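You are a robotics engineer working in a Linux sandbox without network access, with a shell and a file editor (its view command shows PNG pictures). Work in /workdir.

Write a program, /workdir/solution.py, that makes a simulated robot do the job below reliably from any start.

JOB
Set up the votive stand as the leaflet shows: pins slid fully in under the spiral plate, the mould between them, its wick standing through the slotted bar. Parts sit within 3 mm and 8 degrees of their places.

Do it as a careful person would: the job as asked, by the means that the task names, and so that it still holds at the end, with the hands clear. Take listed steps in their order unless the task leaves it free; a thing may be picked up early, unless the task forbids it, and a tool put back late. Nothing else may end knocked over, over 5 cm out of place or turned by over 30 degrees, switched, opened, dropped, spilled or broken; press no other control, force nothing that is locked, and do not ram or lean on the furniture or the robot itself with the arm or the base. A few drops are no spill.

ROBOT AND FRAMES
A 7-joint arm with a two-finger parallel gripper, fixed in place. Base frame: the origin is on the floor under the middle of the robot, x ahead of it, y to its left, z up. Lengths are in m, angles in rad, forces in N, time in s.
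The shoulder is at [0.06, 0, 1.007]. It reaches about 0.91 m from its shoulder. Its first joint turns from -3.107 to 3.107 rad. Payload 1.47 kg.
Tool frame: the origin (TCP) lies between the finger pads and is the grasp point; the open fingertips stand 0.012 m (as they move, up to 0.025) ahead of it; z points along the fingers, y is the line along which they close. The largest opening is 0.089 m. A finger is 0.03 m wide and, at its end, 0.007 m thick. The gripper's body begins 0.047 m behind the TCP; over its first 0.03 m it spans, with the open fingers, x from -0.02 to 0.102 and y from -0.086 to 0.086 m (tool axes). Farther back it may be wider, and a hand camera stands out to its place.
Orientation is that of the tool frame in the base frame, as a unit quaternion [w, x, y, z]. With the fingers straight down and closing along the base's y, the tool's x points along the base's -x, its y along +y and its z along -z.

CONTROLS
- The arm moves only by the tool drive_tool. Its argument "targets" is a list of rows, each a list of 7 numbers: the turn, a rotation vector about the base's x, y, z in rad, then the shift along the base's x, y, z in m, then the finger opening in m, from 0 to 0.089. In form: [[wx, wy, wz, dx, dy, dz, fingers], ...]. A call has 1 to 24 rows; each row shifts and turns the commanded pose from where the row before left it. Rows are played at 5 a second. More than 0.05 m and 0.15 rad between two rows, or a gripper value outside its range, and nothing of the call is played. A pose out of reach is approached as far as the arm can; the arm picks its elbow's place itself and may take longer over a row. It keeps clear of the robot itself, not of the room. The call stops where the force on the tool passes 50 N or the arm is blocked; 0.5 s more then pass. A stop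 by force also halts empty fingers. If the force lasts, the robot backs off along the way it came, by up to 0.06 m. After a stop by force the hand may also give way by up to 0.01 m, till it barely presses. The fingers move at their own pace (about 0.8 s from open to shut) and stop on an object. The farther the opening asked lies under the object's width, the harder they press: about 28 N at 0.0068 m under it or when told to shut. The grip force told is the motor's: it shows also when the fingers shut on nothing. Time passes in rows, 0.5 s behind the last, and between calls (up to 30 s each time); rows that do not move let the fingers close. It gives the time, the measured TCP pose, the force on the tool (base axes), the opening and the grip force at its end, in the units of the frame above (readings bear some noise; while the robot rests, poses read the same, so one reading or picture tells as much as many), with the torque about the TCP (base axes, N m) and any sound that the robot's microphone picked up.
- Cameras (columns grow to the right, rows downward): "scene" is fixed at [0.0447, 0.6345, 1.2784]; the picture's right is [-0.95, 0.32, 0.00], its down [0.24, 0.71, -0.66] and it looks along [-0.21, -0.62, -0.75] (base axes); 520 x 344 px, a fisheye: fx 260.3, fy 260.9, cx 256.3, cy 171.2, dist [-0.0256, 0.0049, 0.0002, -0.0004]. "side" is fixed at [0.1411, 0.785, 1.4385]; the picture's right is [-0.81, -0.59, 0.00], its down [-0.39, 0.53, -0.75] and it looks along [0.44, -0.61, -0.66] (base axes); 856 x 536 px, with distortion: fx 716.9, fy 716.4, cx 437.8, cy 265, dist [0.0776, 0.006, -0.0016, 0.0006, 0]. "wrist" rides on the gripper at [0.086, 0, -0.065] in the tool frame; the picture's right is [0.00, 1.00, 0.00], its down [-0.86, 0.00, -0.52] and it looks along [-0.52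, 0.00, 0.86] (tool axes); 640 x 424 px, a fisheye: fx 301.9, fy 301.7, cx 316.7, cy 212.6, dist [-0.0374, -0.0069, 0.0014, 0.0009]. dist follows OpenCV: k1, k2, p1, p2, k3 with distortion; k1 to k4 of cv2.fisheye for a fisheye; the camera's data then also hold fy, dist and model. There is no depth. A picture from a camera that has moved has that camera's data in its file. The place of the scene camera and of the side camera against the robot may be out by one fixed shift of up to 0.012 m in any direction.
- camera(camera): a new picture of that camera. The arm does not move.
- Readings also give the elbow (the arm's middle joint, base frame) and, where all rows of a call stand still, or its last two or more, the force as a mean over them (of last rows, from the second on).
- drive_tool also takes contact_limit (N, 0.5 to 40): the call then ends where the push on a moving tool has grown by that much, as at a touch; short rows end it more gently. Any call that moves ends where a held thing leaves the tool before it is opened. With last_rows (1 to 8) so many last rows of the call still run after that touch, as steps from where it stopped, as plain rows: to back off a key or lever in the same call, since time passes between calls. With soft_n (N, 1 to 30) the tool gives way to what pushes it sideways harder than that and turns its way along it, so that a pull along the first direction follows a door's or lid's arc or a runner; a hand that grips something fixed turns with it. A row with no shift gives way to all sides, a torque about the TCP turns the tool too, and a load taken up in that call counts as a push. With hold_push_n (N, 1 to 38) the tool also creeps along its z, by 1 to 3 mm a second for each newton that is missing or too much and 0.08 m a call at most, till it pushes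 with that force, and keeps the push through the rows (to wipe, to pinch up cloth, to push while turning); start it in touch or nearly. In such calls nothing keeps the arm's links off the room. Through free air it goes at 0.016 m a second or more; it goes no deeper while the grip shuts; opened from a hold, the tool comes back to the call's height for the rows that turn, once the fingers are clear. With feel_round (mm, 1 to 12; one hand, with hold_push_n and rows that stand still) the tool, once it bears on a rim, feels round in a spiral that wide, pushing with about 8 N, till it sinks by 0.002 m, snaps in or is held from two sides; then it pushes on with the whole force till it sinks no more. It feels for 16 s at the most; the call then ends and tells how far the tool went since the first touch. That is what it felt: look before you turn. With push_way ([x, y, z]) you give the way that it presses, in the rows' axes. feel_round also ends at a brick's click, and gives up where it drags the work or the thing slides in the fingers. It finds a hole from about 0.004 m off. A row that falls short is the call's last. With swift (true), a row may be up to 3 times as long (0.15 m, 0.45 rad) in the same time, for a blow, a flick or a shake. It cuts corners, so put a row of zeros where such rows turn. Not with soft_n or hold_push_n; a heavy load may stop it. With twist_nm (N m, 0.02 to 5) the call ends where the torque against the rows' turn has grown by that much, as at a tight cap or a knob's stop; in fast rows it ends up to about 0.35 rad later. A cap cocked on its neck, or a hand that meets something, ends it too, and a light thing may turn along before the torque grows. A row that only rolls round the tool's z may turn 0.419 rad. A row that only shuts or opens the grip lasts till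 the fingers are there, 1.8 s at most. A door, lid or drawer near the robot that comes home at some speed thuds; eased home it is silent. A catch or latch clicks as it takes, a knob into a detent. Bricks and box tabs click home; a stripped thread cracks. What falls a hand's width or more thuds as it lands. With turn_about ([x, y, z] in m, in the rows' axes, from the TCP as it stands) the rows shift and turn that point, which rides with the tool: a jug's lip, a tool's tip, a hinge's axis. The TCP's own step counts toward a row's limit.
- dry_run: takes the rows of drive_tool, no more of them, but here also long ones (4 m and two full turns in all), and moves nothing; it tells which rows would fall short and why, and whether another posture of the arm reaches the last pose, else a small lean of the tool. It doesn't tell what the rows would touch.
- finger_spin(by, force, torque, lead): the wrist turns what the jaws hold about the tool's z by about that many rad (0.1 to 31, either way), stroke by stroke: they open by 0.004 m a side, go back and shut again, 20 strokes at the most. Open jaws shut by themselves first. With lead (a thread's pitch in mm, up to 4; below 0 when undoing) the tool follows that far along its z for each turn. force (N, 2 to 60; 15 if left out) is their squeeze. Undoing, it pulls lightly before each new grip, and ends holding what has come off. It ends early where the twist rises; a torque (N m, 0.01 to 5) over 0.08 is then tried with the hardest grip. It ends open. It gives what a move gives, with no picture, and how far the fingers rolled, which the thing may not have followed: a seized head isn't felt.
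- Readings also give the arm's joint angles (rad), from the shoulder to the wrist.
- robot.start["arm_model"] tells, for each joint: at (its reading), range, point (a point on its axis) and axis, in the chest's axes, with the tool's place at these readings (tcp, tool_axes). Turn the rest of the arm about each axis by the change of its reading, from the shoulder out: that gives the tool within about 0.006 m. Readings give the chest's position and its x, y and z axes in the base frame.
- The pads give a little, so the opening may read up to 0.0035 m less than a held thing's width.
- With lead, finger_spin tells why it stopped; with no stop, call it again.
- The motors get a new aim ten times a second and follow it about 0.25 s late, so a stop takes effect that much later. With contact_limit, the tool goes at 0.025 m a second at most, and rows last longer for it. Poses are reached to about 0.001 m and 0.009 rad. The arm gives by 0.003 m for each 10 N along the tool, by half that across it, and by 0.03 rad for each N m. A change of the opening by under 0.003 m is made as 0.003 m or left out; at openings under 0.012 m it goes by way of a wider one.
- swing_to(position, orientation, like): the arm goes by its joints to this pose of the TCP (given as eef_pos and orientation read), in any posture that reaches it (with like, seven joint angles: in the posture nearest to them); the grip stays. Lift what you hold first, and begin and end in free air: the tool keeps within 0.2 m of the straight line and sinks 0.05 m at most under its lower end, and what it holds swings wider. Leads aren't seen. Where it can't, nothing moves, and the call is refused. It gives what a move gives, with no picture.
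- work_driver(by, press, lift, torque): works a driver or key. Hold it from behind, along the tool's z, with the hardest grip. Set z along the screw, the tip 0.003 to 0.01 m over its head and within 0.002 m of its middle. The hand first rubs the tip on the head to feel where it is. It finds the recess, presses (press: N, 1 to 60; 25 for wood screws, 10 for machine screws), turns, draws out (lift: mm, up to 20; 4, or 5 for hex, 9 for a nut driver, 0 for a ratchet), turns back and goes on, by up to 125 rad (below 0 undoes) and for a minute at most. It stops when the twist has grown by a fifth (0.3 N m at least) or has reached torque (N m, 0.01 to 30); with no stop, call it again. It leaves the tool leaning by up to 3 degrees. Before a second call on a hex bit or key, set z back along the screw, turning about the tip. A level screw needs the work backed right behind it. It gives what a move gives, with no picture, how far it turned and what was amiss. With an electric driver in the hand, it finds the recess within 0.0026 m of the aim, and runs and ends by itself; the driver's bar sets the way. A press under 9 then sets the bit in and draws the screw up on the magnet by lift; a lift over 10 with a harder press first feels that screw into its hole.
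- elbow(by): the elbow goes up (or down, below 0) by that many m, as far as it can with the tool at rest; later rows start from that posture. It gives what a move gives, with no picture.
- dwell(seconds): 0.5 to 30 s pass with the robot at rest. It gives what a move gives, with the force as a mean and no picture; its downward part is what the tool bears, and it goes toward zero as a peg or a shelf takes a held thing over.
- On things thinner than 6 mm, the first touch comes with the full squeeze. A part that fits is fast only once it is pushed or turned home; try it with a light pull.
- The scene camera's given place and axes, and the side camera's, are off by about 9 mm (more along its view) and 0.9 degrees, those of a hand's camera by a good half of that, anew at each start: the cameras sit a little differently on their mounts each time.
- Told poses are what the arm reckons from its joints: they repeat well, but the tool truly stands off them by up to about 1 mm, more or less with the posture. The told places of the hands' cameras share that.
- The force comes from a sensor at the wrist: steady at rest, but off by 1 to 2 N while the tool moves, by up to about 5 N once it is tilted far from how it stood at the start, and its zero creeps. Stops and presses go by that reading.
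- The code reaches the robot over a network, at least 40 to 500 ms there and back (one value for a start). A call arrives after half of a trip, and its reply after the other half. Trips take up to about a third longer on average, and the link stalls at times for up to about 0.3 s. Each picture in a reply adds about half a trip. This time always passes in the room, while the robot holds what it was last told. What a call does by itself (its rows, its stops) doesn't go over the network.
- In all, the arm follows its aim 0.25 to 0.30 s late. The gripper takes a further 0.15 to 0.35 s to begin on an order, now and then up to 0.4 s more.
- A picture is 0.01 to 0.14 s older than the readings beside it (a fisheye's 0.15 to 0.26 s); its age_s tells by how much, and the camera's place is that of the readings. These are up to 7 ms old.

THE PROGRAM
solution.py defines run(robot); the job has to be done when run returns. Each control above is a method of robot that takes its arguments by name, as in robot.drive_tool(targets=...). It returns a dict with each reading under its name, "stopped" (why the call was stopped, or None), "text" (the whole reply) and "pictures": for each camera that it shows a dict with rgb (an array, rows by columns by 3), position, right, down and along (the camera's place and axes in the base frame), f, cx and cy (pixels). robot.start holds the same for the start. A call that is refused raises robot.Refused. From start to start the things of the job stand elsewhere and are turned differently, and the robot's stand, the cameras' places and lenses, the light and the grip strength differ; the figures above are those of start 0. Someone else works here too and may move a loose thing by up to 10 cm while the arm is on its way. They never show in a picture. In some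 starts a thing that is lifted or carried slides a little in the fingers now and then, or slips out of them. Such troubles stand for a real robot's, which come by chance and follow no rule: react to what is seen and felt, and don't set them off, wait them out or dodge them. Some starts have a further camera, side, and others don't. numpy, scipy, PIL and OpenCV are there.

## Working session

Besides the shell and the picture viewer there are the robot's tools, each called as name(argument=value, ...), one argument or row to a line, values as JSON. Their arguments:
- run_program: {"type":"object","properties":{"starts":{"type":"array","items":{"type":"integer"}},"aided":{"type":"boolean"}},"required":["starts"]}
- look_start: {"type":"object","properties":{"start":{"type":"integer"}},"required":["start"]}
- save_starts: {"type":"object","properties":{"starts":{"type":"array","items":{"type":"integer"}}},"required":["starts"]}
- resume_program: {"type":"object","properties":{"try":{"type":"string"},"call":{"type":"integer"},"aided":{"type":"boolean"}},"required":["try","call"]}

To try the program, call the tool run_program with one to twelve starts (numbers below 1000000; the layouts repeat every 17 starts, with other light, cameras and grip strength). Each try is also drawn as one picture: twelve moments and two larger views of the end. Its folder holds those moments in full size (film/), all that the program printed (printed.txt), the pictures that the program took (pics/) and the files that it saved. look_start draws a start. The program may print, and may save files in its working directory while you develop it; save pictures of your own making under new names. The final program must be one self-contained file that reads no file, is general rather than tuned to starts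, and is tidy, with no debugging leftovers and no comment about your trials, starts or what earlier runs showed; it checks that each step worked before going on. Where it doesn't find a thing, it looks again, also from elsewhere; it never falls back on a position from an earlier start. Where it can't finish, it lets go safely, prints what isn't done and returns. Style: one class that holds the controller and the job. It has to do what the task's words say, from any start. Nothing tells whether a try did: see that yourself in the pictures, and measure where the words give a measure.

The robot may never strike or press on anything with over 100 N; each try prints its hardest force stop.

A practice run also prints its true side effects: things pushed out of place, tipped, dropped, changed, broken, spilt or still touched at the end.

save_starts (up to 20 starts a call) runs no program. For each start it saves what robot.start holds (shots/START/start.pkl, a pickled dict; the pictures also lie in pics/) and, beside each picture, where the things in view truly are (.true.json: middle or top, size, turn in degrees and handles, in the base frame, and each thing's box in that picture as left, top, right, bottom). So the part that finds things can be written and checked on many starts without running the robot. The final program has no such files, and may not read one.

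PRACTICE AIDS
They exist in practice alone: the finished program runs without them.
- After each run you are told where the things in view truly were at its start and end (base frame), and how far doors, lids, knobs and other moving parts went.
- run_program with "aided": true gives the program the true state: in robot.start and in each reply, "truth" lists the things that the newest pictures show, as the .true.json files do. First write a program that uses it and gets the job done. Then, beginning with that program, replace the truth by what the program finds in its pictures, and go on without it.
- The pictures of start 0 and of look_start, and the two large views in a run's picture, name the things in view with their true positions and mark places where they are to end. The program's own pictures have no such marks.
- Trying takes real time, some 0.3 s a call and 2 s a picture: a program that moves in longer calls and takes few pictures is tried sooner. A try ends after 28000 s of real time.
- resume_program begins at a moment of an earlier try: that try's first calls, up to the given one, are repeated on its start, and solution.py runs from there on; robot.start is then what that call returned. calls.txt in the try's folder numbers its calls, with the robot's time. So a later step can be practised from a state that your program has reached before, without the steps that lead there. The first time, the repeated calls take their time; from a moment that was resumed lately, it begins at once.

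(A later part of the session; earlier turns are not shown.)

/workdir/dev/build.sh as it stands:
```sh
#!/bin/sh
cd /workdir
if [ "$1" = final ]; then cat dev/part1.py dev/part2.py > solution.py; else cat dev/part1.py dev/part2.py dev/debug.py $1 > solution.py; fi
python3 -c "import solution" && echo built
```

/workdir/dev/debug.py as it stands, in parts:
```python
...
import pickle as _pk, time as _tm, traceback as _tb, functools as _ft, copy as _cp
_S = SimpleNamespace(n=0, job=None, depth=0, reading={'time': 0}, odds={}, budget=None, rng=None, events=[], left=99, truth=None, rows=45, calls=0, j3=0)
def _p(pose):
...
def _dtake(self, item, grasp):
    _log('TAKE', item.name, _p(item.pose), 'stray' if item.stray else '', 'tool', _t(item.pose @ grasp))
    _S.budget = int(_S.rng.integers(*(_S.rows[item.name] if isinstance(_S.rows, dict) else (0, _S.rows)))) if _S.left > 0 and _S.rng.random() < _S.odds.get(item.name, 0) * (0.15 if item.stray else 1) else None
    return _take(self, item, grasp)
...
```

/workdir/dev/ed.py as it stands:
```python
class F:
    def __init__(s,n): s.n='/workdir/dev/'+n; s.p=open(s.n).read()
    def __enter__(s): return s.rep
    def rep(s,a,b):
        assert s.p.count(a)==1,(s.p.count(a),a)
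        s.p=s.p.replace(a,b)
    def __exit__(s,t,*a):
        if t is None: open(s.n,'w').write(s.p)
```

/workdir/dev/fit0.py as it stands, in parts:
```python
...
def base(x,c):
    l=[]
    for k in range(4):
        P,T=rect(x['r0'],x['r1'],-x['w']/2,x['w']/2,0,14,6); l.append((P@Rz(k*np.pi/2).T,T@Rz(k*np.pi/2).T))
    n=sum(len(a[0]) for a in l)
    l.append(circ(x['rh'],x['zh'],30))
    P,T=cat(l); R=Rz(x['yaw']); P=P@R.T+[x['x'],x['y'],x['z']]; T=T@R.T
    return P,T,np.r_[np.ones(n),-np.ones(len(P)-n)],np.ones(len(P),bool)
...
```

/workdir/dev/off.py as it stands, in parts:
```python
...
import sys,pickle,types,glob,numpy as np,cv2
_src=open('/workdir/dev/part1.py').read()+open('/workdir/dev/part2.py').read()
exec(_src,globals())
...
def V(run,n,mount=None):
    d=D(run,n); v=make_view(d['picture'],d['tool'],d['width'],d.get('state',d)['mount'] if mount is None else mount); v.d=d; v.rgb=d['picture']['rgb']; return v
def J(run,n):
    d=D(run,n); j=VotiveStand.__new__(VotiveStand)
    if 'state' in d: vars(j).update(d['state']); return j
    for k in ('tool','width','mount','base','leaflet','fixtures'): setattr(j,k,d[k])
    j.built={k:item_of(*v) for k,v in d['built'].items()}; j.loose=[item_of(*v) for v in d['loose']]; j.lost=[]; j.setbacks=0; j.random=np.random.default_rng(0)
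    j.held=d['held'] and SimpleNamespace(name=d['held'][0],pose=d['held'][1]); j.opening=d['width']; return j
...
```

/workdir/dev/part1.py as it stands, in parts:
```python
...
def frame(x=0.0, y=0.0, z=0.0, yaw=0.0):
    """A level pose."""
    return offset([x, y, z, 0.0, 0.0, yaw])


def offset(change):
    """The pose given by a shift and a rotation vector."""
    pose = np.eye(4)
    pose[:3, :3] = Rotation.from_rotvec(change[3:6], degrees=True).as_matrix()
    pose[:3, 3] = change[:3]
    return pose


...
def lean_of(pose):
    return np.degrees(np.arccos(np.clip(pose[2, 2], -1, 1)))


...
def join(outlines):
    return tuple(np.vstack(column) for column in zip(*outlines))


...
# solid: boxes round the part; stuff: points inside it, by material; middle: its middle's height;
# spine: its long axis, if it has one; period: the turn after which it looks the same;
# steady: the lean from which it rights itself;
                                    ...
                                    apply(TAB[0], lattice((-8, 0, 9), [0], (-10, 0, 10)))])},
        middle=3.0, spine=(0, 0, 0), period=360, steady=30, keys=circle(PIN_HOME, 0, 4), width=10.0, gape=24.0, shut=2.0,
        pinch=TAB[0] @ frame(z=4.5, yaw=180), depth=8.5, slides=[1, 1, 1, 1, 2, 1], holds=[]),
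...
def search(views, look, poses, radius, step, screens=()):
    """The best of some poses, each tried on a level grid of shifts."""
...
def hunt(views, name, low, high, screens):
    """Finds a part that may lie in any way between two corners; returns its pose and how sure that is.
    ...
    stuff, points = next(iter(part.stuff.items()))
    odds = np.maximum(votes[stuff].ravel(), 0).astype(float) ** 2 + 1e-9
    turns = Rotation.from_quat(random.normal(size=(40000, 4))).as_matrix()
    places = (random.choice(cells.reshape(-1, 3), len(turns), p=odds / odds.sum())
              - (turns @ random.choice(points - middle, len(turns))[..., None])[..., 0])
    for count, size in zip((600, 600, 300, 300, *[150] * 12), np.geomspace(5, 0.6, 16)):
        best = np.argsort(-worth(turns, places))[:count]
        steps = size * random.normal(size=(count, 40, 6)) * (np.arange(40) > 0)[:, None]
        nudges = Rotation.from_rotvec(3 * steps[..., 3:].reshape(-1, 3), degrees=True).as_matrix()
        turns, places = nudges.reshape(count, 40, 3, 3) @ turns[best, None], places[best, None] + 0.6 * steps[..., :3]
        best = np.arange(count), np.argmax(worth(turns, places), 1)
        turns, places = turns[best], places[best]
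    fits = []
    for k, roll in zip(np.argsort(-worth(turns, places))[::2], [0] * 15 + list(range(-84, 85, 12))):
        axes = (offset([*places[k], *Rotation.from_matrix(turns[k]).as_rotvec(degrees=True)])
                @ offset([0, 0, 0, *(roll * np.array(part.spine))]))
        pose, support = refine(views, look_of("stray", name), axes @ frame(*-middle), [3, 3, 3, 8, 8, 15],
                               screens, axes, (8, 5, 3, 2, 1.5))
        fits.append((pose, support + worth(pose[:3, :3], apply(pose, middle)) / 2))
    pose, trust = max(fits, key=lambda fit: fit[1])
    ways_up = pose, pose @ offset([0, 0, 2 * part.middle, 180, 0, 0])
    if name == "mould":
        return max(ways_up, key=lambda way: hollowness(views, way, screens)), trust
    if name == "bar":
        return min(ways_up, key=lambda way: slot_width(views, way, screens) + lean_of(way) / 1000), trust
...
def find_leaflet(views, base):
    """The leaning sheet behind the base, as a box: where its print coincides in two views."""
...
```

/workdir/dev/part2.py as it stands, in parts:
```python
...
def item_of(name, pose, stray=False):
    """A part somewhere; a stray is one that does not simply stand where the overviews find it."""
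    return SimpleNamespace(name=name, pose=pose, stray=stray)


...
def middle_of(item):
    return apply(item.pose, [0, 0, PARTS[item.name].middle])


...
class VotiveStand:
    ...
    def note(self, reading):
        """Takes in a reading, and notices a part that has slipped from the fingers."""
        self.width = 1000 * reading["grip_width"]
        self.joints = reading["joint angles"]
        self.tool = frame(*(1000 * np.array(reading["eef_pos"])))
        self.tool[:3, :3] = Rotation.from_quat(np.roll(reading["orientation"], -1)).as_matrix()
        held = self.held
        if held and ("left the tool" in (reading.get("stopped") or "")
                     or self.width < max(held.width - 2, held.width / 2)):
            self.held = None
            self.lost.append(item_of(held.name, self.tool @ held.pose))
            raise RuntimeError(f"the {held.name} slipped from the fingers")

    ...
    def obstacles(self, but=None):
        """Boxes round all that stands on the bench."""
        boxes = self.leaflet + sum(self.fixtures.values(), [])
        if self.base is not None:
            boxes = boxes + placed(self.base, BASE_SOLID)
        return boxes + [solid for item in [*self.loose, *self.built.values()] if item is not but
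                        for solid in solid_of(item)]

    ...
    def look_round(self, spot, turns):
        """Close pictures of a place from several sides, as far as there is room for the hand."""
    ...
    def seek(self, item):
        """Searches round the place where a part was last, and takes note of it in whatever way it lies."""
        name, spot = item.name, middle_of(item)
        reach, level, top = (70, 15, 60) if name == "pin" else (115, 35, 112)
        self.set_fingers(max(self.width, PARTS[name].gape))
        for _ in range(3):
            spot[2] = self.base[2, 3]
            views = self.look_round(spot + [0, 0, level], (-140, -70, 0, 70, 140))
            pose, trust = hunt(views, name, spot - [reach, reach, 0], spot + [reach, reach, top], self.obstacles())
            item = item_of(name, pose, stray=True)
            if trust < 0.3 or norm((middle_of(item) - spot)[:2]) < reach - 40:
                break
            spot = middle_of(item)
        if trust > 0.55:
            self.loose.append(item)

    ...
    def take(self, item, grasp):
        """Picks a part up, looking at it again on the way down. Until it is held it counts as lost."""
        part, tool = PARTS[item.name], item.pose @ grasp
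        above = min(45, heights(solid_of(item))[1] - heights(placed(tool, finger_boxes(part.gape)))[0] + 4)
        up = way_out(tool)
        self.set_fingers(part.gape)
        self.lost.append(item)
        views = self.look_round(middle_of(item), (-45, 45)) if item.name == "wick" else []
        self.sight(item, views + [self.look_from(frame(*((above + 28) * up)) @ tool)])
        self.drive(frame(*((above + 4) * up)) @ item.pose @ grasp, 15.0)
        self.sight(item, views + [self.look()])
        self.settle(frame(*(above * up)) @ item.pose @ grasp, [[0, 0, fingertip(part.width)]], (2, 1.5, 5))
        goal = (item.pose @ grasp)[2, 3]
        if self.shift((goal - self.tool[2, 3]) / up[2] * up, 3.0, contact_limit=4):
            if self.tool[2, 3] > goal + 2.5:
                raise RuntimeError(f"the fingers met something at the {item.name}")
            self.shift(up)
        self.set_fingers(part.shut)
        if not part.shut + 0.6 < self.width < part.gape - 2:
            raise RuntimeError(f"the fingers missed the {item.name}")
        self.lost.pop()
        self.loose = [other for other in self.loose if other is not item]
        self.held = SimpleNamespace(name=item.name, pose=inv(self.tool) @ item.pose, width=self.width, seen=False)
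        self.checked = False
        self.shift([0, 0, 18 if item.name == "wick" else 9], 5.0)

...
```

View /tmp/m.png

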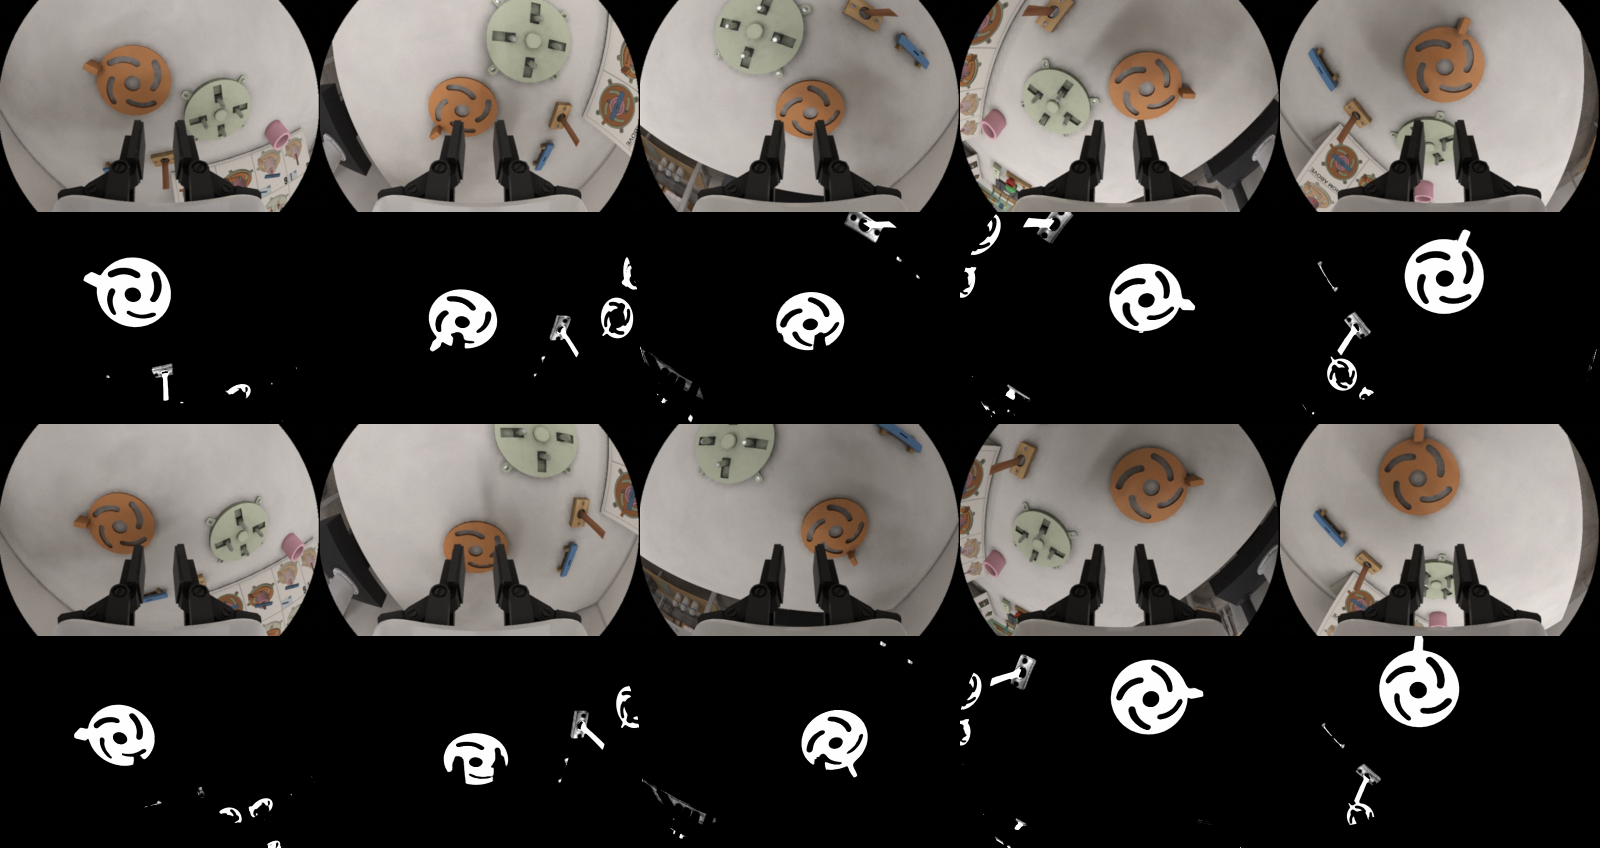

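```bash
cd /workdir && cat > dev/t_hunts.py <<'EOF'
"""t_hunts.py name patterns [seeds]: replays the logged hunts"""
import sys,re,time; sys.path.insert(0,'/workdir/dev')
from off import *
TN={'pin':'sliding pin','plate':'spiral plate','mould':'votive mould','wick':'short wooden wick','bar':'slotted bar'}
def hunts(pat,name):
    for f in sorted(glob.glob(f'/workdir/runs/{pat}/printed.txt')):
        m=re.search(r'(\d+)_start(\d+)',f); run=(int(m[1]),int(m[2]))
        for l in open(f):
            m=re.search(r'HUNT (\w+) (\[.*?\]) (\[.*?\]) (\[.*?\])',l)
            if m and m[1]==name: yield run,eval(m[2]),np.array(eval(m[3])),np.array(eval(m[4]))
if __name__=='__main__':
  out=[]; rng=np.random.default_rng; cv2.setNumThreads(1)
  for name in sys.argv[1].split(','):
   for pat in sys.argv[2].split(','):
    for run,ns,lo,hi in hunts(pat,name):
        views=[V(run,n) for n in ns]; j=J(run,ns[-1]); lo[2]=j.base[2,3]; res=[]
        if run[0]<21: j.leaflet=find_leaflet([V(run,n,j.mount) for n in (2,3)],j.base)
        for seed in range(int(sys.argv[3]) if len(sys.argv)>3 else 1):
            np.random.default_rng=lambda *a: rng(seed)
            res.append(hunt(views,name,lo,hi,j.obstacles()))
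        pose,trust=max(res,key=lambda r:r[1]); c=middle_of(item_of(name,pose))
        Tr=min((t for v in views for t in v.d['truth'] if t['name']==TN[name]),key=lambda t:norm(1000*np.array(t['centre'])-c))
        print(name,run,ns[0],'err',np.round(c-1000*np.array(Tr['centre'])-(j.base[:3,3]-[587 if j.base[0,3]<610 else 637,round(j.base[1,3]/50)*50,720]),1),'tilt %s/%d'%(','.join('%.0f'%lean_of(r[0]) for r in res),Tr['tilt']),'trust',' '.join('%.2f'%r[1] for r in res),flush=True)
        out.append((run,ns,pose))
  pickle.dump(out,open('/tmp/hunts.pkl','wb'))
EOF
cat > /tmp/e.py <<'EOF'
import sys; sys.path.insert(0,'/workdir/dev')
from ed import F
with F('part1.py') as rep:
    rep('''        nudges = Rotation.from_rotvec(3 * steps[..., 3:].reshape(-1, 3), degrees=True).as_matrix()
        turns, places = nudges.reshape(count, 40, 3, 3) @ turns[best, None], places[best, None] + 0.6 * steps[..., :3]
''','''        steps[:, 30:] /= 3      # these are also spun about the part's axis, and some turned over
        spins = random.uniform(-180, 180, (count, 40, 1)) * (np.arange(40) >= 30)[:, None] * part.spine
        turns = turns[best, None] @ rotations(3 * steps[..., 3:]) @ rotations(spins)
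        turns[:, 37:] *= [1, -1, -1]
        places = places[best, None] + 0.6 * steps[..., :3]
''')
    rep('''def offset(change):
    """The pose given by a shift and a rotation vector."""
    pose = np.eye(4)
    pose[:3, :3] = Rotation.from_rotvec(change[3:6], degrees=True).as_matrix()
''','''def rotations(turns):
    """The matrices of rotation vectors."""
    return Rotation.from_rotvec(np.reshape(turns, (-1, 3)), degrees=True).as_matrix().reshape(*np.shape(turns), 3)


def offset(change):
    """The pose given by a shift and a rotation vector."""
    pose = np.eye(4)
    pose[:3, :3] = rotations(change[3:6])
''')
    rep('''        axes = (offset([*places[k], *Rotation.from_matrix(turns[k]).as_rotvec(degrees=True)])
                @ offset([0, 0, 0, *(roll * np.array(part.spine))]))
''','''        axes = frame(*places[k])
        axes[:3, :3] = turns[k] @ rotations(np.multiply(roll, part.spine))
''')
    rep('middle=3.0, spine=(0, 0, 0)','middle=3.0, spine=(0, 0, 1)')
    rep('# spine: its long axis, if it has one;','# spine: the axis about which it is most alike;')
with F('part2.py') as rep:
    rep('''        self.width = 1000 * reading["grip_width"]
''','''        self.width, self.squeeze = 1000 * reading["grip_width"], reading["gripper_force"]
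''')
    rep('''        if not part.shut + 0.6 < self.width < part.gape - 2:''','''        if not (self.squeeze > 2 and 0.6 < self.width < part.gape - 2):''')
EOF
python3 /tmp/e.py; export OMP_NUM_THREADS=1; (python3 dev/t_hunts.py plate '018*,020*,021*' 3 > /tmp/o1.txt &  python3 dev/t_hunts.py bar,wick '020_start[57]*,021*' 2 > /tmp/o2.txt; wait); cat /tmp/o1.txt /tmp/o2.txt; grep -h "set_fingers 46\|set_fingers 2.0" runs/0{18,19,20,21}*/printed.txt | awk '{for(i=1;i<=NF;i++) if($i=="force") printf "%s/%s ", $(i-1), $(i+1)}'
```

```text
plate (18, 13) 50 err [  2.7   6.7 -10.5] tilt 0,0,0/0 trust 1.36 1.35 1.35
plate (18, 15) 52 err [ -1.6   7.7 -10.5] tilt 0,0,0/0 trust 1.37 1.38 1.38
plate (20, 4) 65 err [  5.    6.6 -10.8] tilt 0,0,0/0 trust 1.36 1.36 1.36
plate (20, 5) 52 err [  4.1   7.4 -10.9] tilt 2,2,2/2 trust 1.34 1.34 1.34
plate (20, 6) 54 err [-5.8  5.8 -9.8] tilt 5,5,5/5 trust 1.31 1.30 1.31
plate (20, 7) 52 err [ 2.2 11.  -7.8] tilt 18,18,18/18 trust 1.24 1.24 1.24
plate (21, 5) 52 err [  4.6   6.7 -11.1] tilt 0,0,0/0 trust 1.33 1.33 1.33
plate (21, 5) 64 err [  3.8   7.6 -10.9] tilt 0,0,0/0 trust 1.08 1.08 1.08
plate (21, 5) 73 err [  3.5   7.  -10.9] tilt 0,0,0/0 trust 1.35 1.35 1.35
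bar (20, 5) 103 err [ 0.5 -1.   0.5] tilt 7,9/0 trust 0.94 0.99
bar (20, 5) 108 err [ 1.1 -0.7  2.8] tilt 24,43/0 trust 1.11 1.08
bar (20, 7) 100 err [-0.   0.1  1.7] tilt 179,180/180 trust 1.28 1.28
bar (20, 7) 105 err [0.4 0.2 1.1] tilt 178,178/180 trust 1.26 1.27
bar (20, 7) 117 err [ 0.4 -0.4  1. ] tilt 180,180/180 trust 1.41 1.41
bar (20, 7) 126 err [0.1 0.2 1. ] tilt 179,180/180 trust 1.36 1.36
bar (20, 7) 135 err [-0.   0.3  0.8] tilt 179,179/180 trust 1.28 1.29
bar (20, 7) 144 err [-0.  -0.3  0.9] tilt 180,180/180 trust 1.43 1.43
bar (21, 5) 131 err [ 0.5 -0.7  0.7] tilt 1,1/0 trust 1.19 1.19
bar (21, 7) 87 err [-0.6 -0.   1.1] tilt 0,0/0 trust 1.18 1.19
bar (21, 8) 85 err [ 0.5 -0.3  1.5] tilt 0,3/0 trust 1.25 1.27
bar (21, 9) 95 err [ 0.4 -1.   0.6] tilt 1,0/0 trust 1.27 1.27
wick (20, 5) 90 err [ 0.1  0.1 -0.1] tilt 0,0/0 trust 0.97 0.97
wick (20, 7) 87 err [ 0.1  0.3 -0.6] tilt 0,0/0 trust 0.73 0.73
wick (21, 5) 106 err [-0.3 -0.7  0.5] tilt 0,0/0 trust 0.81 0.82
wick (21, 7) 74 err [-0.  -0.  -0.3] tilt 0,0/0 trust 0.86 0.86
wick (21, 8) 72 err [ 0.3  0.1 -0.2] tilt 0,0/0 trust 0.90 0.90
wick (21, 9) 72 err [ 0.2 -0.2  0.6] tilt 20,20/20 trust 0.89 0.90
wick (21, 9) 82 err [-0.  -0.7 -0.2] tilt 0,0/0 trust 0.90 0.90
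10.0/23.2 49.1/12.4 10.1/21.5 49.2/11.6 10.1/22.0 49.6/14.5 10.0/15.8 10.0/16.3 50.8/10.1 9.9/21.9 49.9/11.2 9.9/22.0 49.6/13.4 10.0/17.9 49.6/10.6 9.9/21.4 49.2/12.0 9.9/21.5 50.2/12.5 9.9/21.8 9.9/19.0 50.5/9.9 10.0/21.0 10.0/18.5 50.0/12.7 10.1/24.1 10.1/24.1 49.9/12.0 49.5/10.2 49.9/9.9 49.9/11.4 10.1/17.8 10.1/15.2 50.4/10.7 10.0/21.8 2.8/0.1 10.0/20.2 50.0/12.1 10.1/17.9 50.0/10.9 10.0/23.5 49.9/11.7 9.9/18.0 50.2/12.2 
```

```bash
cd /workdir && cat > /tmp/e.py <<'EOF'
import sys; sys.path.insert(0,'/workdir/dev')
from ed import F
with F('part2.py') as rep:
    rep('''        name, spot = item.name, middle_of(item)
''','''        name, spot, views = item.name, middle_of(item), []
''')
    rep('''            views = self.look_round(spot + [0, 0, level]''','''            views += self.look_round(spot + [0, 0, level]''')
with F('debug.py') as rep:
    rep('(0.15 if item.stray else 1)','(_S.again if item.stray else 1)')
    rep('left=99,','left=99, again=0.15,')
EOF
python3 /tmp/e.py; cat > /tmp/x.py <<'EOF'
_S.odds={'wick':1,'bar':1}; _S.left=5; _S.again=0.5; _S.rows={'wick':(7,12),'bar':(14,24)}; _SEED=14
EOF
dev/build.sh /tmp/x.py
```

```text
built
```

run_program(
  starts=[10,11,12,13],
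  aided=true,
)

```text
start 10: the program ran to its end; ended at 1110 s after 679 calls; force stops 0; side effects: none; picture: runs/022_start10/film.png
truly, at the start (base frame, m): sliding pin middle [0.552, 0.374, 0.736], turned -63.0 degrees; sliding pin middle [0.535, 0.425, 0.736], turned -93.0 degrees; sliding pin middle [0.522, 0.339, 0.736], turned -90.0 degrees; sliding pin middle [0.664, 0.387, 0.736], turned -83.0 degrees; spiral plate middle [0.496, 0.044, 0.733], turned -85.0 degrees; votive mould middle [0.708, 0.474, 0.745], turned 8.0 degrees; short wooden wick middle [0.722, 0.125, 0.763], turned -90.0 degrees; slotted bar middle [0.722, 0.015, 0.735], turned -90.0 degrees
truly, at the end (base frame, m): sliding pin middle [0.605, 0.25, 0.739], turned -89.0 degrees; sliding pin middle [0.637, 0.282, 0.739], turned -89.0 degrees; sliding pin middle [0.669, 0.251, 0.739], turned -90.0 degrees; sliding pin middle [0.637, 0.219, 0.739], turned 0.0 degrees; spiral plate middle [0.637, 0.242, 0.743], turned -92.0 degrees; votive mould middle [0.637, 0.25, 0.761], turned -4.0 degrees; short wooden wick middle [0.637, 0.25, 0.781], turned -90.0 degrees; slotted bar middle [0.637, 0.25, 0.79], turned -90.0 degrees; votive stand leaflet middle [0.855, 0.253, 0.848], turned -90.0 degrees
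 mould:0.22 wick:0.20 bar:0.32 
[1105.1|678] set_fingers 40.0 -> 40.0 force 0.0 F [0.8, -0.1, 0.2] 
The votive stand is set up.
                                                                                                                                                                                                                                                                                                                                                                                                                                                                                                                                                                                                                                                                                                                                                                                                                                                                                                                                                                                                                                                                                                                                                                                                                                                                                                                                                                                                                                                                                                                                                                                                                                                                                                                                                                                                                                                                                                                                                                            
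EVENTS +first | +second | +third | +fourth | +plate | +mould | inject wick | !the wick slipped from the fingers | hunt wick l97 z10 t1.07 | inject wick | !the wick slipped from the fingers | hunt wick l96 z10 t1.19 | inject wick | !the wick slipped from the fingers | hunt wick l96 z10 t1.12 | down | hunt wick l0 z1 t1.01 | +wick | inject bar | !the bar slipped from the fingers | hunt bar l90 z8 t1.37 | down | hunt bar l0 z0 t1.46 | +bar | maxj3 1.7
missing [] cpu 69

start 11: the program ran to its end; ended at 1283 s after 675 calls; force stops 0; side effects: none; picture: runs/022_start11/film.png
truly, at the start (base frame, m): sliding pin middle [0.471, 0.295, 0.736], turned -128.0 degrees; sliding pin middle [0.453, 0.397, 0.736], turned -150.0 degrees; sliding pin middle [0.514, 0.415, 0.736], turned -71.0 degrees; sliding pin middle [0.637, 0.502, 0.736], turned 91.0 degrees; spiral plate middle [0.479, 0.08, 0.733], turned -80.0 degrees; votive mould middle [0.663, 0.408, 0.745], turned 9.0 degrees; short wooden wick middle [0.672, 0.175, 0.763], turned -90.0 degrees; slotted bar middle [0.672, 0.065, 0.735], turned -90.0 degrees
truly, at the end (base frame, m): sliding pin middle [0.587, 0.268, 0.739], turned -91.0 degrees; sliding pin middle [0.555, 0.3, 0.739], turned -180.0 degrees; sliding pin middle [0.619, 0.3, 0.739], turned -91.0 degrees; sliding pin middle [0.587, 0.332, 0.739], turned 90.0 degrees; spiral plate middle [0.587, 0.292, 0.743], turned -92.0 degrees; votive mould middle [0.587, 0.3, 0.761], turned -2.0 degrees; short wooden wick middle [0.587, 0.3, 0.781], turned -90.0 degrees; slotted bar middle [0.587, 0.3, 0.79], turned -89.0 degrees; votive stand leaflet middle [0.861, 0.366, 0.848], turned -87.0 degrees
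:0.16 fourth pin:0.15 plate:0.32 mould:0.23 wick:0.31 bar:0.25 
[1275.8|673] set_fingers 40.0 -> 40.0 force 0.1 F [0.0, -0.1, 0.1] 
The votive stand is set up.
                                                                                                                                                                                                                                                                                                                                                                                                                                                                                                                                                                                                                                                                                                                                                                                                                                                                                                                                                                                                                                                                                                                                                                                                                                                                                                                                                                                                                                                                                                                                                                                                                                                                                                                                                                                                                                                                                                                                                                            
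EVENTS +first | +second | +third | +fourth | +plate | +mould | inject wick | !the wick slipped from the fingers | hunt wick l92 z10 t0.83 | inject wick | !the wick slipped from the fingers | hunt wick l92 z9 t0.93 | inject wick | !the wick slipped from the fingers | hunt wick l92 z10 t0.97 | down | hunt wick l0 z1 t1.04 | +wick | inject bar | !the bar slipped from the fingers | hunt bar l1 z1 t1.39 | +bar | maxj3 1.3
missing [] cpu 60

start 12: the program ran to its end; ended at 1194 s after 667 calls; force stops 0; side effects: none; picture: runs/022_start12/film.png
truly, at the start (base frame, m): sliding pin middle [0.614, 0.248, 0.736], turned -98.0 degrees; sliding pin middle [0.422, 0.214, 0.736], turned -115.0 degrees; sliding pin middle [0.66, 0.29, 0.736], turned -69.0 degrees; sliding pin middle [0.565, 0.328, 0.736], turned -100.0 degrees; spiral plate middle [0.46, -0.065, 0.733], turned 25.0 degrees; votive mould middle [0.647, 0.356, 0.745], turned 83.0 degrees; short wooden wick middle [0.672, 0.025, 0.763], turned -90.0 degrees; slotted bar middle [0.672, -0.085, 0.735], turned -90.0 degrees
truly, at the end (base frame, m): sliding pin middle [0.587, 0.118, 0.739], turned -91.0 degrees; sliding pin middle [0.555, 0.151, 0.739], turned -90.0 degrees; sliding pin middle [0.618, 0.15, 0.739], turned 0.0 degrees; sliding pin middle [0.587, 0.182, 0.739], turned -89.0 degrees; spiral plate middle [0.586, 0.142, 0.743], turned -92.0 degrees; votive mould middle [0.587, 0.151, 0.761], turned 71.0 degrees; short wooden wick middle [0.587, 0.151, 0.781], turned -90.0 degrees; slotted bar middle [0.587, 0.149, 0.79], turned -92.0 degrees; votive stand leaflet middle [0.833, 0.223, 0.848], turned -88.0 degrees; weight pin middle [0.532, 0.58, 0.754], turned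 90.0 degrees; small funnel middle [0.587, 0.58, 0.745], turned 90.0 degrees
te:0.33 mould:0.30 wick:0.27 bar:0.42 
[1189.0|666] set_fingers 40.0 -> 40.5 force 0.1 F [0.0, 0.1, -0.4] 
The votive stand is set up.
                                                                                                                                                                                                                                                                                                                                                                                                                                                                                                                                                                                                                                                                                                                                                                                                                                                                                                                                                                                                                                                                                                                                                                                                                                                                                                                                                                                                                                                                                                                                                                                                                                                                                                                                                                                                                                                                                                                                                                            
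EVENTS +first | +second | +third | +fourth | +plate | +mould | inject wick | !the wick slipped from the fingers | hunt wick l97 z10 t0.87 | hunt wick l96 z9 t0.98 | inject wick | !the wick slipped from the fingers | hunt wick l96 z9 t1.12 | inject wick | !the wick slipped from the fingers | hunt wick l96 z9 t1.22 | down | hunt wick l0 z0 t0.97 | +wick | inject bar | !the bar slipped from the fingers | hunt bar l11 z8 t1.32 | +bar | maxj3 1.7
missing [] cpu 71

start 13: the program ran to its end; ended at 1300 s after 719 calls; force stops 0; side effects: none; picture: runs/022_start13/film.png
truly, at the start (base frame, m): sliding pin middle [0.56, 0.355, 0.736], turned 105.0 degrees; sliding pin middle [0.704, 0.327, 0.736], turned -82.0 degrees; sliding pin middle [0.532, 0.254, 0.736], turned -66.0 degrees; sliding pin middle [0.653, 0.317, 0.736], turned -81.0 degrees; spiral plate middle [0.48, 0.056, 0.733], turned -103.0 degrees; votive mould middle [0.706, 0.404, 0.745], turned 81.0 degrees; short wooden wick middle [0.722, 0.075, 0.763], turned -90.0 degrees; slotted bar middle [0.722, -0.035, 0.735], turned -90.0 degrees
truly, at the end (base frame, m): sliding pin middle [0.637, 0.233, 0.739], turned 90.0 degrees; sliding pin middle [0.669, 0.2, 0.739], turned -91.0 degrees; sliding pin middle [0.637, 0.168, 0.739], turned -3.0 degrees; sliding pin middle [0.605, 0.2, 0.739], turned -90.0 degrees; spiral plate middle [0.637, 0.192, 0.743], turned -92.0 degrees; votive mould middle [0.636, 0.201, 0.761], turned 69.0 degrees; short wooden wick middle [0.637, 0.201, 0.781], turned -90.0 degrees; slotted bar middle [0.637, 0.2, 0.79], turned -90.0 degrees; votive stand leaflet middle [0.885, 0.183, 0.848], turned -91.0 degrees
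 -0.2, -0.7] 
The votive stand is set up.
                                                                                                                                                                                                                                                                                                                                                                                                                                                                                                                                                                                                                                                                                                                                                                                                                                                                                                                                                                                                                                                                                                                                                                                                                                                                                                                                                                                                                                                                                                                                                                                                                                                                                                                                                                                                                                                                                                                                                                            
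EVENTS REAL-SLIP pin | !the pin slipped from the fingers | hunt pin l69 z10 t0.92 | hunt pin l70 z10 t0.89 | down | hunt pin l1 z1 t0.98 | +first | +second | +third | +fourth | +plate | +mould | inject wick | !the wick slipped from the fingers | hunt wick l0 z16 t1.02 | inject wick | !the wick slipped from the fingers | hunt wick l107 z24 t0.90 | down | hunt wick l96 z9 t1.07 | down | hunt wick l0 z0 t0.92 | +wick | inject bar | !the bar slipped from the fingers | hunt bar l1 z1 t1.45 | drag | hunt bar l1 z0 t1.41 | +bar | maxj3 1.7
missing [] cpu 87
```

```bash
cd /workdir && cat > /tmp/x.py <<'EOF'
_S.odds={'plate':1,'mould':1,'bar':1}; _S.left=5; _S.again=0.0; _S.rows={'plate':(10,22),'mould':(6,14),'bar':(7,14)}; _SEED=15
_h2=hunt; _S.flipped=False
def hunt(views,name,*a):
    pose,trust=_h2(views,name,*a)
    if name=='bar' and not _S.flipped and lean_of(pose)<20:
        _S.flipped=True; _S.events.append('FAKEFLIP'); pose=pose@offset([0,0,7,180,0,0])
    return pose,trust
EOF
dev/build.sh /tmp/x.py
```

```text
built
```

run_program(
  starts=[14,15,16,0],
  aided=true,
)

```text
start 14: the program ran to its end; ended at 988 s after 588 calls; force stops 0; side effects: none; picture: runs/023_start14/film.png
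truly, at the start (base frame, m): sliding pin middle [0.465, 0.269, 0.736], turned -68.0 degrees; sliding pin middle [0.406, 0.209, 0.736], turned -178.0 degrees; sliding pin middle [0.437, 0.225, 0.736], turned -176.0 degrees; sliding pin middle [0.461, 0.308, 0.736], turned -60.0 degrees; spiral plate middle [0.436, -0.034, 0.733], turned 108.0 degrees; votive mould middle [0.659, 0.286, 0.745], turned 82.0 degrees; short wooden wick middle [0.672, 0.025, 0.763], turned -90.0 degrees; slotted bar middle [0.672, -0.085, 0.735], turned -90.0 degrees; weight pin middle [0.532, 0.58, 0.754], turned 90.0 degrees
truly, at the end (base frame, m): sliding pin middle [0.619, 0.151, 0.739], turned 0.0 degrees; sliding pin middle [0.555, 0.15, 0.739], turned -178.0 degrees; sliding pin middle [0.587, 0.118, 0.739], turned -179.0 degrees; sliding pin middle [0.587, 0.182, 0.739], turned -90.0 degrees; spiral plate middle [0.586, 0.142, 0.743], turned -92.0 degrees; votive mould middle [0.586, 0.15, 0.761], turned 69.0 degrees; short wooden wick middle [0.587, 0.15, 0.781], turned -90.0 degrees; slotted bar middle [0.587, 0.15, 0.79], turned -91.0 degrees; votive stand leaflet middle [0.821, 0.229, 0.848], turned -87.0 degrees; weight pin middle [0.532, 0.58, 0.754], turned 90.0 degrees; small funnel middle [0.587, 0.58, 0.745], turned 90.0 degrees
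:0.17 plate:0.37 mould:0.34 wick:0.16 bar:0.29 
[ 982.9|587] set_fingers 40.0 -> 40.0 force 0.0 F [0.2, -0.4, 0.1] 
The votive stand is set up.
                                                                                                                                                                                                                                                                                                                                                                                                                                                                                                                                                                                                                                                                                                                                                                                                                                                                                                                                                                                                                                                                                                                                                                                                                                                                                                                                                                                                                                                                                                                                                                                                                                                                                                                                                                                                                                                                                                                                                                            
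EVENTS +first | +second | +third | +fourth | inject plate | !the plate slipped from the fingers | hunt plate l0 z-1 t1.38 | +plate | inject mould | !the mould slipped from the fingers | hunt mould l0 z-0 t1.32 | +mould | +wick | inject bar | !the bar slipped from the fingers | hunt bar l12 z9 t1.29 | FAKEFLIP | REAL-SLIP bar | !the bar slipped from the fingers | hunt bar l12 z9 t1.28 | drag | hunt bar l11 z9 t1.26 | +bar | maxj3 1.2
missing [] cpu 83

start 15: the program ran to its end; ended at 1032 s after 633 calls; force stops 0; side effects: none; picture: runs/023_start15/film.png
truly, at the start (base frame, m): sliding pin middle [0.535, 0.394, 0.736], turned -66.0 degrees; sliding pin middle [0.503, 0.424, 0.736], turned -79.0 degrees; sliding pin middle [0.507, 0.343, 0.736], turned -57.0 degrees; sliding pin middle [0.619, 0.411, 0.736], turned 70.0 degrees; spiral plate middle [0.502, 0.14, 0.733], turned -73.0 degrees; votive mould middle [0.712, 0.475, 0.745], turned 116.0 degrees; short wooden wick middle [0.722, 0.175, 0.763], turned -90.0 degrees; slotted bar middle [0.722, 0.065, 0.735], turned -90.0 degrees
truly, at the end (base frame, m): sliding pin middle [0.604, 0.3, 0.739], turned -90.0 degrees; sliding pin middle [0.637, 0.332, 0.739], turned -90.0 degrees; sliding pin middle [0.668, 0.3, 0.739], turned 0.0 degrees; sliding pin middle [0.637, 0.268, 0.739], turned 90.0 degrees; spiral plate middle [0.636, 0.292, 0.743], turned -92.0 degrees; votive mould middle [0.636, 0.3, 0.761], turned 78.0 degrees; short wooden wick middle [0.636, 0.3, 0.781], turned -90.0 degrees; slotted bar middle [0.637, 0.3, 0.79], turned -91.0 degrees; votive stand leaflet middle [0.904, 0.361, 0.848], turned -84.0 degrees
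:0.23 bar:0.12 
[1028.2|632] set_fingers 40.0 -> 40.0 force 0.0 F [-0.6, 0.1, -0.7] 
The votive stand is set up.
                                                                                                                                                                                                                                                                                                                                                                                                                                                                                                                                                                                                                                                                                                                                                                                                                                                                                                                                                                                                                                                                                                                                                                                                                                                                                                                                                                                                                                                                                                                                                                                                                                                                                                                                                                                                                                                                                                                                                                            
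EVENTS +first | +second | +third | +fourth | inject plate | !the plate slipped from the fingers | hunt plate l6 z12 t1.28 | +plate | inject mould | !the mould slipped from the fingers | hunt mould l10 z4 t1.25 | +mould | +wick | inject bar | !the bar slipped from the fingers | hunt bar l14 z11 t1.26 | FAKEFLIP | down | hunt bar l179 z7 t1.38 | down | hunt bar l1 z0 t1.36 | REAL-SLIP bar | !the bar slipped from the fingers | hunt bar l0 z0 t1.31 | +bar | maxj3 1.1
missing [] cpu 92

start 16: the program ran to its end; ended at 1042 s after 609 calls; force stops 0; side effects: none; picture: runs/023_start16/film.png
truly, at the start (base frame, m): sliding pin middle [0.452, 0.261, 0.736], turned 82.0 degrees; sliding pin middle [0.422, 0.204, 0.736], turned -171.0 degrees; sliding pin middle [0.688, 0.262, 0.736], turned -74.0 degrees; sliding pin middle [0.549, 0.319, 0.736], turned -94.0 degrees; spiral plate middle [0.449, -0.024, 0.733], turned -77.0 degrees; votive mould middle [0.685, 0.352, 0.745], turned 86.0 degrees; short wooden wick middle [0.672, 0.025, 0.763], turned -90.0 degrees; slotted bar middle [0.672, -0.085, 0.735], turned -90.0 degrees
truly, at the end (base frame, m): sliding pin middle [0.554, 0.151, 0.739], turned 90.0 degrees; sliding pin middle [0.619, 0.15, 0.739], turned -180.0 degrees; sliding pin middle [0.587, 0.118, 0.739], turned -90.0 degrees; sliding pin middle [0.587, 0.183, 0.739], turned -90.0 degrees; spiral plate middle [0.586, 0.142, 0.743], turned -92.0 degrees; votive mould middle [0.586, 0.151, 0.761], turned 62.0 degrees; short wooden wick middle [0.586, 0.151, 0.781], turned -90.0 degrees; slotted bar middle [0.587, 0.151, 0.79], turned 89.0 degrees; weight pin middle [0.532, 0.58, 0.754], turned 90.0 degrees; votive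 stand leaflet middle [0.868, 0.051, 0.848], turned -94.0 degrees; small funnel middle [0.587, 0.58, 0.745], turned 90.0 degrees
31 second pin:0.45 third pin:0.09 fourth pin:0.49 plate:0.27 mould:0.44 wick:0.16 bar:0.28 
[1036.8|608] set_fingers 40.0 -> 40.0 force 0.0 F [-0.1, 0.3, 1.1] 
The votive stand is set up.
                                                                                                                                                                                                                                                                                                                                                                                                                                                                                                                                                                                                                                                                                                                                                                                                                                                                                                                                                                                                                                                                                                                                                                                                                                                                                                                                                                                                                                                                                                                                                                                                                                                                                                                                                                                                                                                                                                                                                                            
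EVENTS +first | +second | +third | +fourth | inject plate | !the plate slipped from the fingers | hunt plate l25 z24 t1.23 | +plate | inject mould | !the mould slipped from the fingers | hunt mould l30 z29 t1.26 | +mould | +wick | inject bar | !the bar slipped from the fingers | hunt bar l0 z0 t1.33 | FAKEFLIP | down | hunt bar l179 z8 t1.27 | down | hunt bar l1 z1 t1.27 | +bar | maxj3 2.3
missing [] cpu 86

start 0: the program ran to its end; ended at 1597 s after 830 calls; force stops 0; side effects: none; picture: runs/023_start0/film.png
truly, at the start (base frame, m): sliding pin middle [0.518, 0.394, 0.736], turned -93.0 degrees; sliding pin middle [0.538, 0.477, 0.736], turned -67.0 degrees; sliding pin middle [0.456, 0.396, 0.736], turned -72.0 degrees; sliding pin middle [0.653, 0.503, 0.736], turned -82.0 degrees; spiral plate middle [0.454, 0.151, 0.733], turned -120.0 degrees; votive mould middle [0.666, 0.411, 0.745], turned 107.0 degrees; short wooden wick middle [0.672, 0.175, 0.763], turned -90.0 degrees; slotted bar middle [0.672, 0.065, 0.735], turned -90.0 degrees
truly, at the end (base frame, m): sliding pin middle [0.587, 0.268, 0.739], turned -89.0 degrees; sliding pin middle [0.555, 0.3, 0.739], turned -89.0 degrees; sliding pin middle [0.619, 0.3, 0.739], turned -89.0 degrees; sliding pin middle [0.587, 0.332, 0.739], turned -91.0 degrees; spiral plate middle [0.587, 0.292, 0.743], turned -92.0 degrees; votive mould middle [0.588, 0.3, 0.761], turned 103.0 degrees; short wooden wick middle [0.587, 0.3, 0.781], turned 90.0 degrees; slotted bar middle [0.586, 0.3, 0.79], turned -90.0 degrees; votive stand leaflet middle [0.817, 0.288, 0.848], turned -88.0 degrees
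 is set up.
                                                                                                                                                                                                                                                                                                                                                                                                                                                                                                                                                                                                                                                                                                                                                                                                                                                                                                                                                                                                                                                                                                                                                                                                                                                                                                                                                                                                                                                                                                                                                                                                                                                                                                                                                                                                                                                                                                                                                                            
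EVENTS +first | +second | faults pin | hunt pin l3 z4 t0.72 | +second | +third | +fourth | inject plate | !the plate slipped from the fingers | hunt plate l0 z35 t1.09 | +plate | !the mould is no longer where it was | hunt mould l0 z-1 t1.30 | +mould | REAL-SLIP wick | !the wick slipped from the fingers | hunt wick l102 z21 t1.05 | down | hunt wick l96 z9 t1.07 | down | hunt wick l0 z0 t0.99 | +wick | inject bar | !the bar slipped from the fingers | hunt bar l1 z12 t1.20 | FAKEFLIP | down | hunt bar l180 z7 t1.37 | down | hunt bar l0 z1 t1.40 | +bar | maxj3 1.9
missing [] cpu 121
```

```bash
cd /workdir && for r in 020_start4 023_start0; do n=$(grep -n "FAULTS" runs/$r/printed.txt | head -1 | cut -d: -f1); sed -n "$((n-22)),$((n+10))p" runs/$r/printed.txt | grep -v " look " | sed 's/  */ /g' | cut -c1-190; echo; done
```

```text
[ 87.8|55] drive {'contact_limit': 2.5} -> (637.6,156.6,765.8 h89.8 p0.1 r-0.6) miss [ 0.5 0.1 13.9] stopped in row 6: F [0.2, -0.1, 0.0] w 8.1 
[ 89.8|58] refine pin [16] (637.2,163.8,732.1 y179.7 l0.6) -> (636.9,163.8,732.5 y-179.7 l0.7) support 0.88
[ 90.8|59] settle miss [ 0.02 0.4 -0.05] turn [-0.25 0.04 -0.26] 
[ 92.6|60] drive {'contact_limit': 2.5} -> (637.6,157.4,766.8 h89.4 p-0.1 r0.1) miss [ 0. -0.2 15.2] stopped in row 6: F [0.0, -0.4, 0.5] w 8.1 
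[ 94.6|63] refine pin [17] (637.8,165.2,732.5 y179.9 l0.1) -> (637.7,165.5,732.3 y-177.9 l0.3) support 0.47
[ 94.6|63] refine pin [17] (637.8,165.2,729.5 y179.9 l0.1) -> (637.6,165.8,726.8 y-170.1 l0.8) support 0.45
[ 94.6|63] refine pin [17] (637.8,165.2,726.5 y179.9 l0.1) -> (637.3,165.7,725.7 y-174.1 l0.7) support 0.44
[ 94.6|63] refine pin [17] (637.8,165.2,723.5 y179.9 l0.1) -> (637.0,165.5,725.2 y-177.0 l0.4) support 0.57
[ 94.6|63] refine pin [17] (637.8,165.2,720.5 y179.9 l0.1) -> (637.0,165.2,724.8 y-177.0 l0.2) support 0.55
[ 94.6|63] refine pin [17] (637.8,165.2,717.5 y179.9 l0.1) -> (637.4,165.0,724.0 y-171.6 l0.2) support 0.40
[ 95.7|64] settle miss [ 0.01 -0.61 -0.11] turn [ 0.03 -0.75 0.36] 
[ 98.9|65] drive {'contact_limit': 2.5} -> (636.0,156.6,760.2 h87.7 p-0.3 r0.7) miss [0.5 0.2 8.5] stopped in row 13 F [0.0, -0.1, 0.5] w 8.1 
[ 98.9|65] feel_in True over 0.49 
[ 101.1|66] drive {'contact_limit': 3} -> (636.1,159.4,760.4 h87.7 p-0.3 r0.8) miss [ 0.1 -8.2 0.2] stopped in row 8: F [1.3, -0.3, -0.1] w 8.1 
[ 102.5|67] set_fingers 22.0 -> 21.5 force 0.0 F [0.6, 0.1, -0.2] 
[ 104.2|68] fit first pin 
[ 120.7|77] refine pin [18, 19, 20] (636.3,169.0,722.3 y-90.0 l0.0) -> (636.2,167.3,722.4 y-89.9 l0.0) support 0.78
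[ 120.7|77] inspect FAULTS ['pin'] 
[ 122.0|78] set_fingers 22.0 -> 21.5 force 0.1 F [0.1, -0.3, 0.0] 
[ 144.6|93] HUNT pin [21, 22, 23, 24, 25] [566.0, 99.0, 719.0] [706.0, 239.0, 779.0] -> (636.2,167.9,723.8 y-0.4 l3.0) trust 0.88 err [-0.9 0. 0.8] tilt 0 cpu 3
[ 144.6|93] plan_fitting first pin place (636.3,162.0,761.1 h90.0 p0.0 r0.0) 
[ 144.6|93] TAKE pin (636.2,167.9,723.8 y-0.4 l3.0) stray tool (635.9,158.9,762.2 h89.7 p3.0 r0.4)
[ 149.3|94] set_fingers 22.0 -> 21.5 force 0.1 F [0.3, -0.1, -0.1] 

[ 168.5|93] refine pin [23] (455.6,396.4,718.5 y110.8 l0.0) -> (455.1,396.5,718.5 y109.4 l0.0) support 1.00
[ 171.5|96] refine pin [24] (455.1,396.5,718.5 y109.4 l0.0) -> (455.4,396.8,718.5 y108.4 l0.0) support 1.00
[ 173.0|97] settle miss [ 0.1 0.09 -0.75] turn [-0.11 -0.02 0.16] 
[ 175.2|98] drive {'contact_limit': 4} -> (461.9,398.1,757.3 h-161.5 p0.0 r-0.1) miss [-0.2 -1. 0. ] F [-0.1, 0.8, 0.2] w 21.8 
[ 177.1|99] set_fingers 0.0 -> 8.2 force 27.6 F [-0.2, 0.6, -0.1] 
[ 179.6|102] refine pin [25] (455.4,396.4,727.5 y108.4 l0.1) -> (455.8,396.8,727.5 y108.0 l0.3) support 1.00
[ 187.1|105] refine pin [26] (621.1,300.1,734.7 y90.0 l0.1) -> (621.1,300.3,735.1 y89.5 l0.1) support 0.81
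[ 187.1|105] refine base [26] (585.6,300.3,718.5 y-90.0 l0.0) -> (585.8,301.0,718.5 y-90.0 l0.0) support 0.91
[ 191.7|109] settle miss [-0.03 0.31 -0.21] turn [0.75 0.3 0.41] 
[ 195.1|110] drive {'contact_limit': 2.5} -> (628.5,300.8,760.3 h-178.5 p0.7 r0.6) miss [0.3 0. 8.5] stopped in row 13 F [-0.1, -0.2, 0.0] w 8.2 
[ 195.1|110] feel_in True over 0.49 
[ 196.8|111] drive {'contact_limit': 3} -> (627.4,300.7,760.2 h-178.5 p0.8 r0.6) miss [ 9.9 -0.1 -0.1] stopped in row 5: F [-1.1, 0.0, 0.2] w 8.2 
[ 198.4|112] set_fingers 22.0 -> 22.1 force 0.1 F [0.3, 0.6, 0.2] 
[ 200.2|113] fit second pin 
[ 218.4|122] refine pin [27, 28, 29] (585.6,268.8,721.5 y-90.0 l0.0) -> (585.7,268.7,721.7 y-89.8 l0.0) support 0.93
[ 218.4|122] refine pin [27, 28, 29] (617.1,300.3,721.5 y-0.0 l0.0) -> (619.4,300.5,721.6 y-0.3 l0.0) support 0.84
[ 218.4|122] inspect first pin:0.13 FAULTS ['pin'] 
[ 220.2|123] set_fingers 22.1 -> 22.1 force 0.1 F [0.1, 0.2, 0.4] 
[ 246.5|138] HUNT pin [30, 31, 32, 33, 34] [547.0, 230.0, 718.0] [687.0, 370.0, 778.0] -> (619.0,300.2,722.8 y87.2 l2.9) trust 0.72 err [-1.3 0.6 -0.2] tilt 0 cpu 4
[ 246.5|138] plan_fitting second pin place (624.1,300.3,760.3 h180.0 p0.0 r0.0) 
[ 246.5|138] TAKE pin (619.0,300.2,722.8 y87.2 l2.9) stray tool (627.6,300.9,761.3 h177.1 p2.3 r-1.7)
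[ 252.4|139] set_fingers 22.0 -> 22.1 force 0.1 F [-0.2, 0.5, -0.1] 
```

```bash
cd /workdir && python3 - <<'EOF'
import re,glob,numpy as np
T=[]
for f in sorted(glob.glob('runs/0[12][0-9]_*/printed.txt')):
    if int(f[5:8])<17: continue
    L=open(f).read().split('\n')
    for k,l in enumerate(L):
        if 'feel_in True' in l and "'contact_limit': 3}" in L[k+1]:
            m=re.search(r'miss \[(.*?)\]',L[k+1]); v=np.array(m[1].split(),float)
            T.append((round(11-np.hypot(*v[:2]),1),float(l.split('over')[1].split()[0])))
T=np.array(T); print(len(T)); print(np.histogram(T[:,0],np.arange(0,9,.5))); print(np.histogram(T[:,1],np.arange(-3,5,.5))); print(T[T[:,0]<3.3].tolist())
EOF
```

```text
118
(array([ 0,  0,  1,  2,  4, 24, 37, 29,  9,  8,  4,  0,  0,  0,  0,  0,  0]), array([0. , 0.5, 1. , 1.5, 2. , 2.5, 3. , 3.5, 4. , 4.5, 5. , 5.5, 6. ,
       6.5, 7. , 7.5, 8. , 8.5]))
(array([ 0,  0,  0,  1, 11, 47, 31, 11,  2,  5,  7,  0,  0,  1,  1]), array([-3. , -2.5, -2. , -1.5, -1. , -0.5,  0. ,  0.5,  1. ,  1.5,  2. ,
        2.5,  3. ,  3.5,  4. ,  4.5]))
[[3.2, 0.51], [2.6, -0.36], [2.8, -0.12], [3.0, -0.08], [2.7, -0.8], [2.7, 0.01], [2.6, 1.66], [3.1, -0.47], [2.7, -0.52], [3.2, -0.22], [2.9, -0.05], [3.1, -0.06], [3.2, 0.51], [2.8, -0.58], [3.2, 0.24], [2.7, -0.11], [2.8, -0.27], [3.2, -0.54], [3.1, 0.84], [2.8, 0.49], [2.1, 0.22], [2.7, -0.08], [3.0, -0.23], [2.7, -0.86], [3.1, -0.27], [3.1, -0.27], [2.8, -0.93], [2.6, -1.28], [3.2, 4.96], [2.8, -0.62], [2.3, -0.19], [3.1, -0.09], [1.9, -0.75], [1.9, 0.44], [3.2, 0.75], [3.2, -0.12], [2.7, -0.35], [2.4, -0.48], [2.7, 0.05], [3.0, 0.25], [2.9, -0.08], [3.0, -0.11], [2.9, 0.02], [3.1, 0.35], [2.1, -0.51], [1.1, 0.49], [3.1, -0.4], [2.7, 0.04], [2.5, -0.32], [2.7, -0.27], [2.6, -0.75], [3.1, 0.7]]
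```

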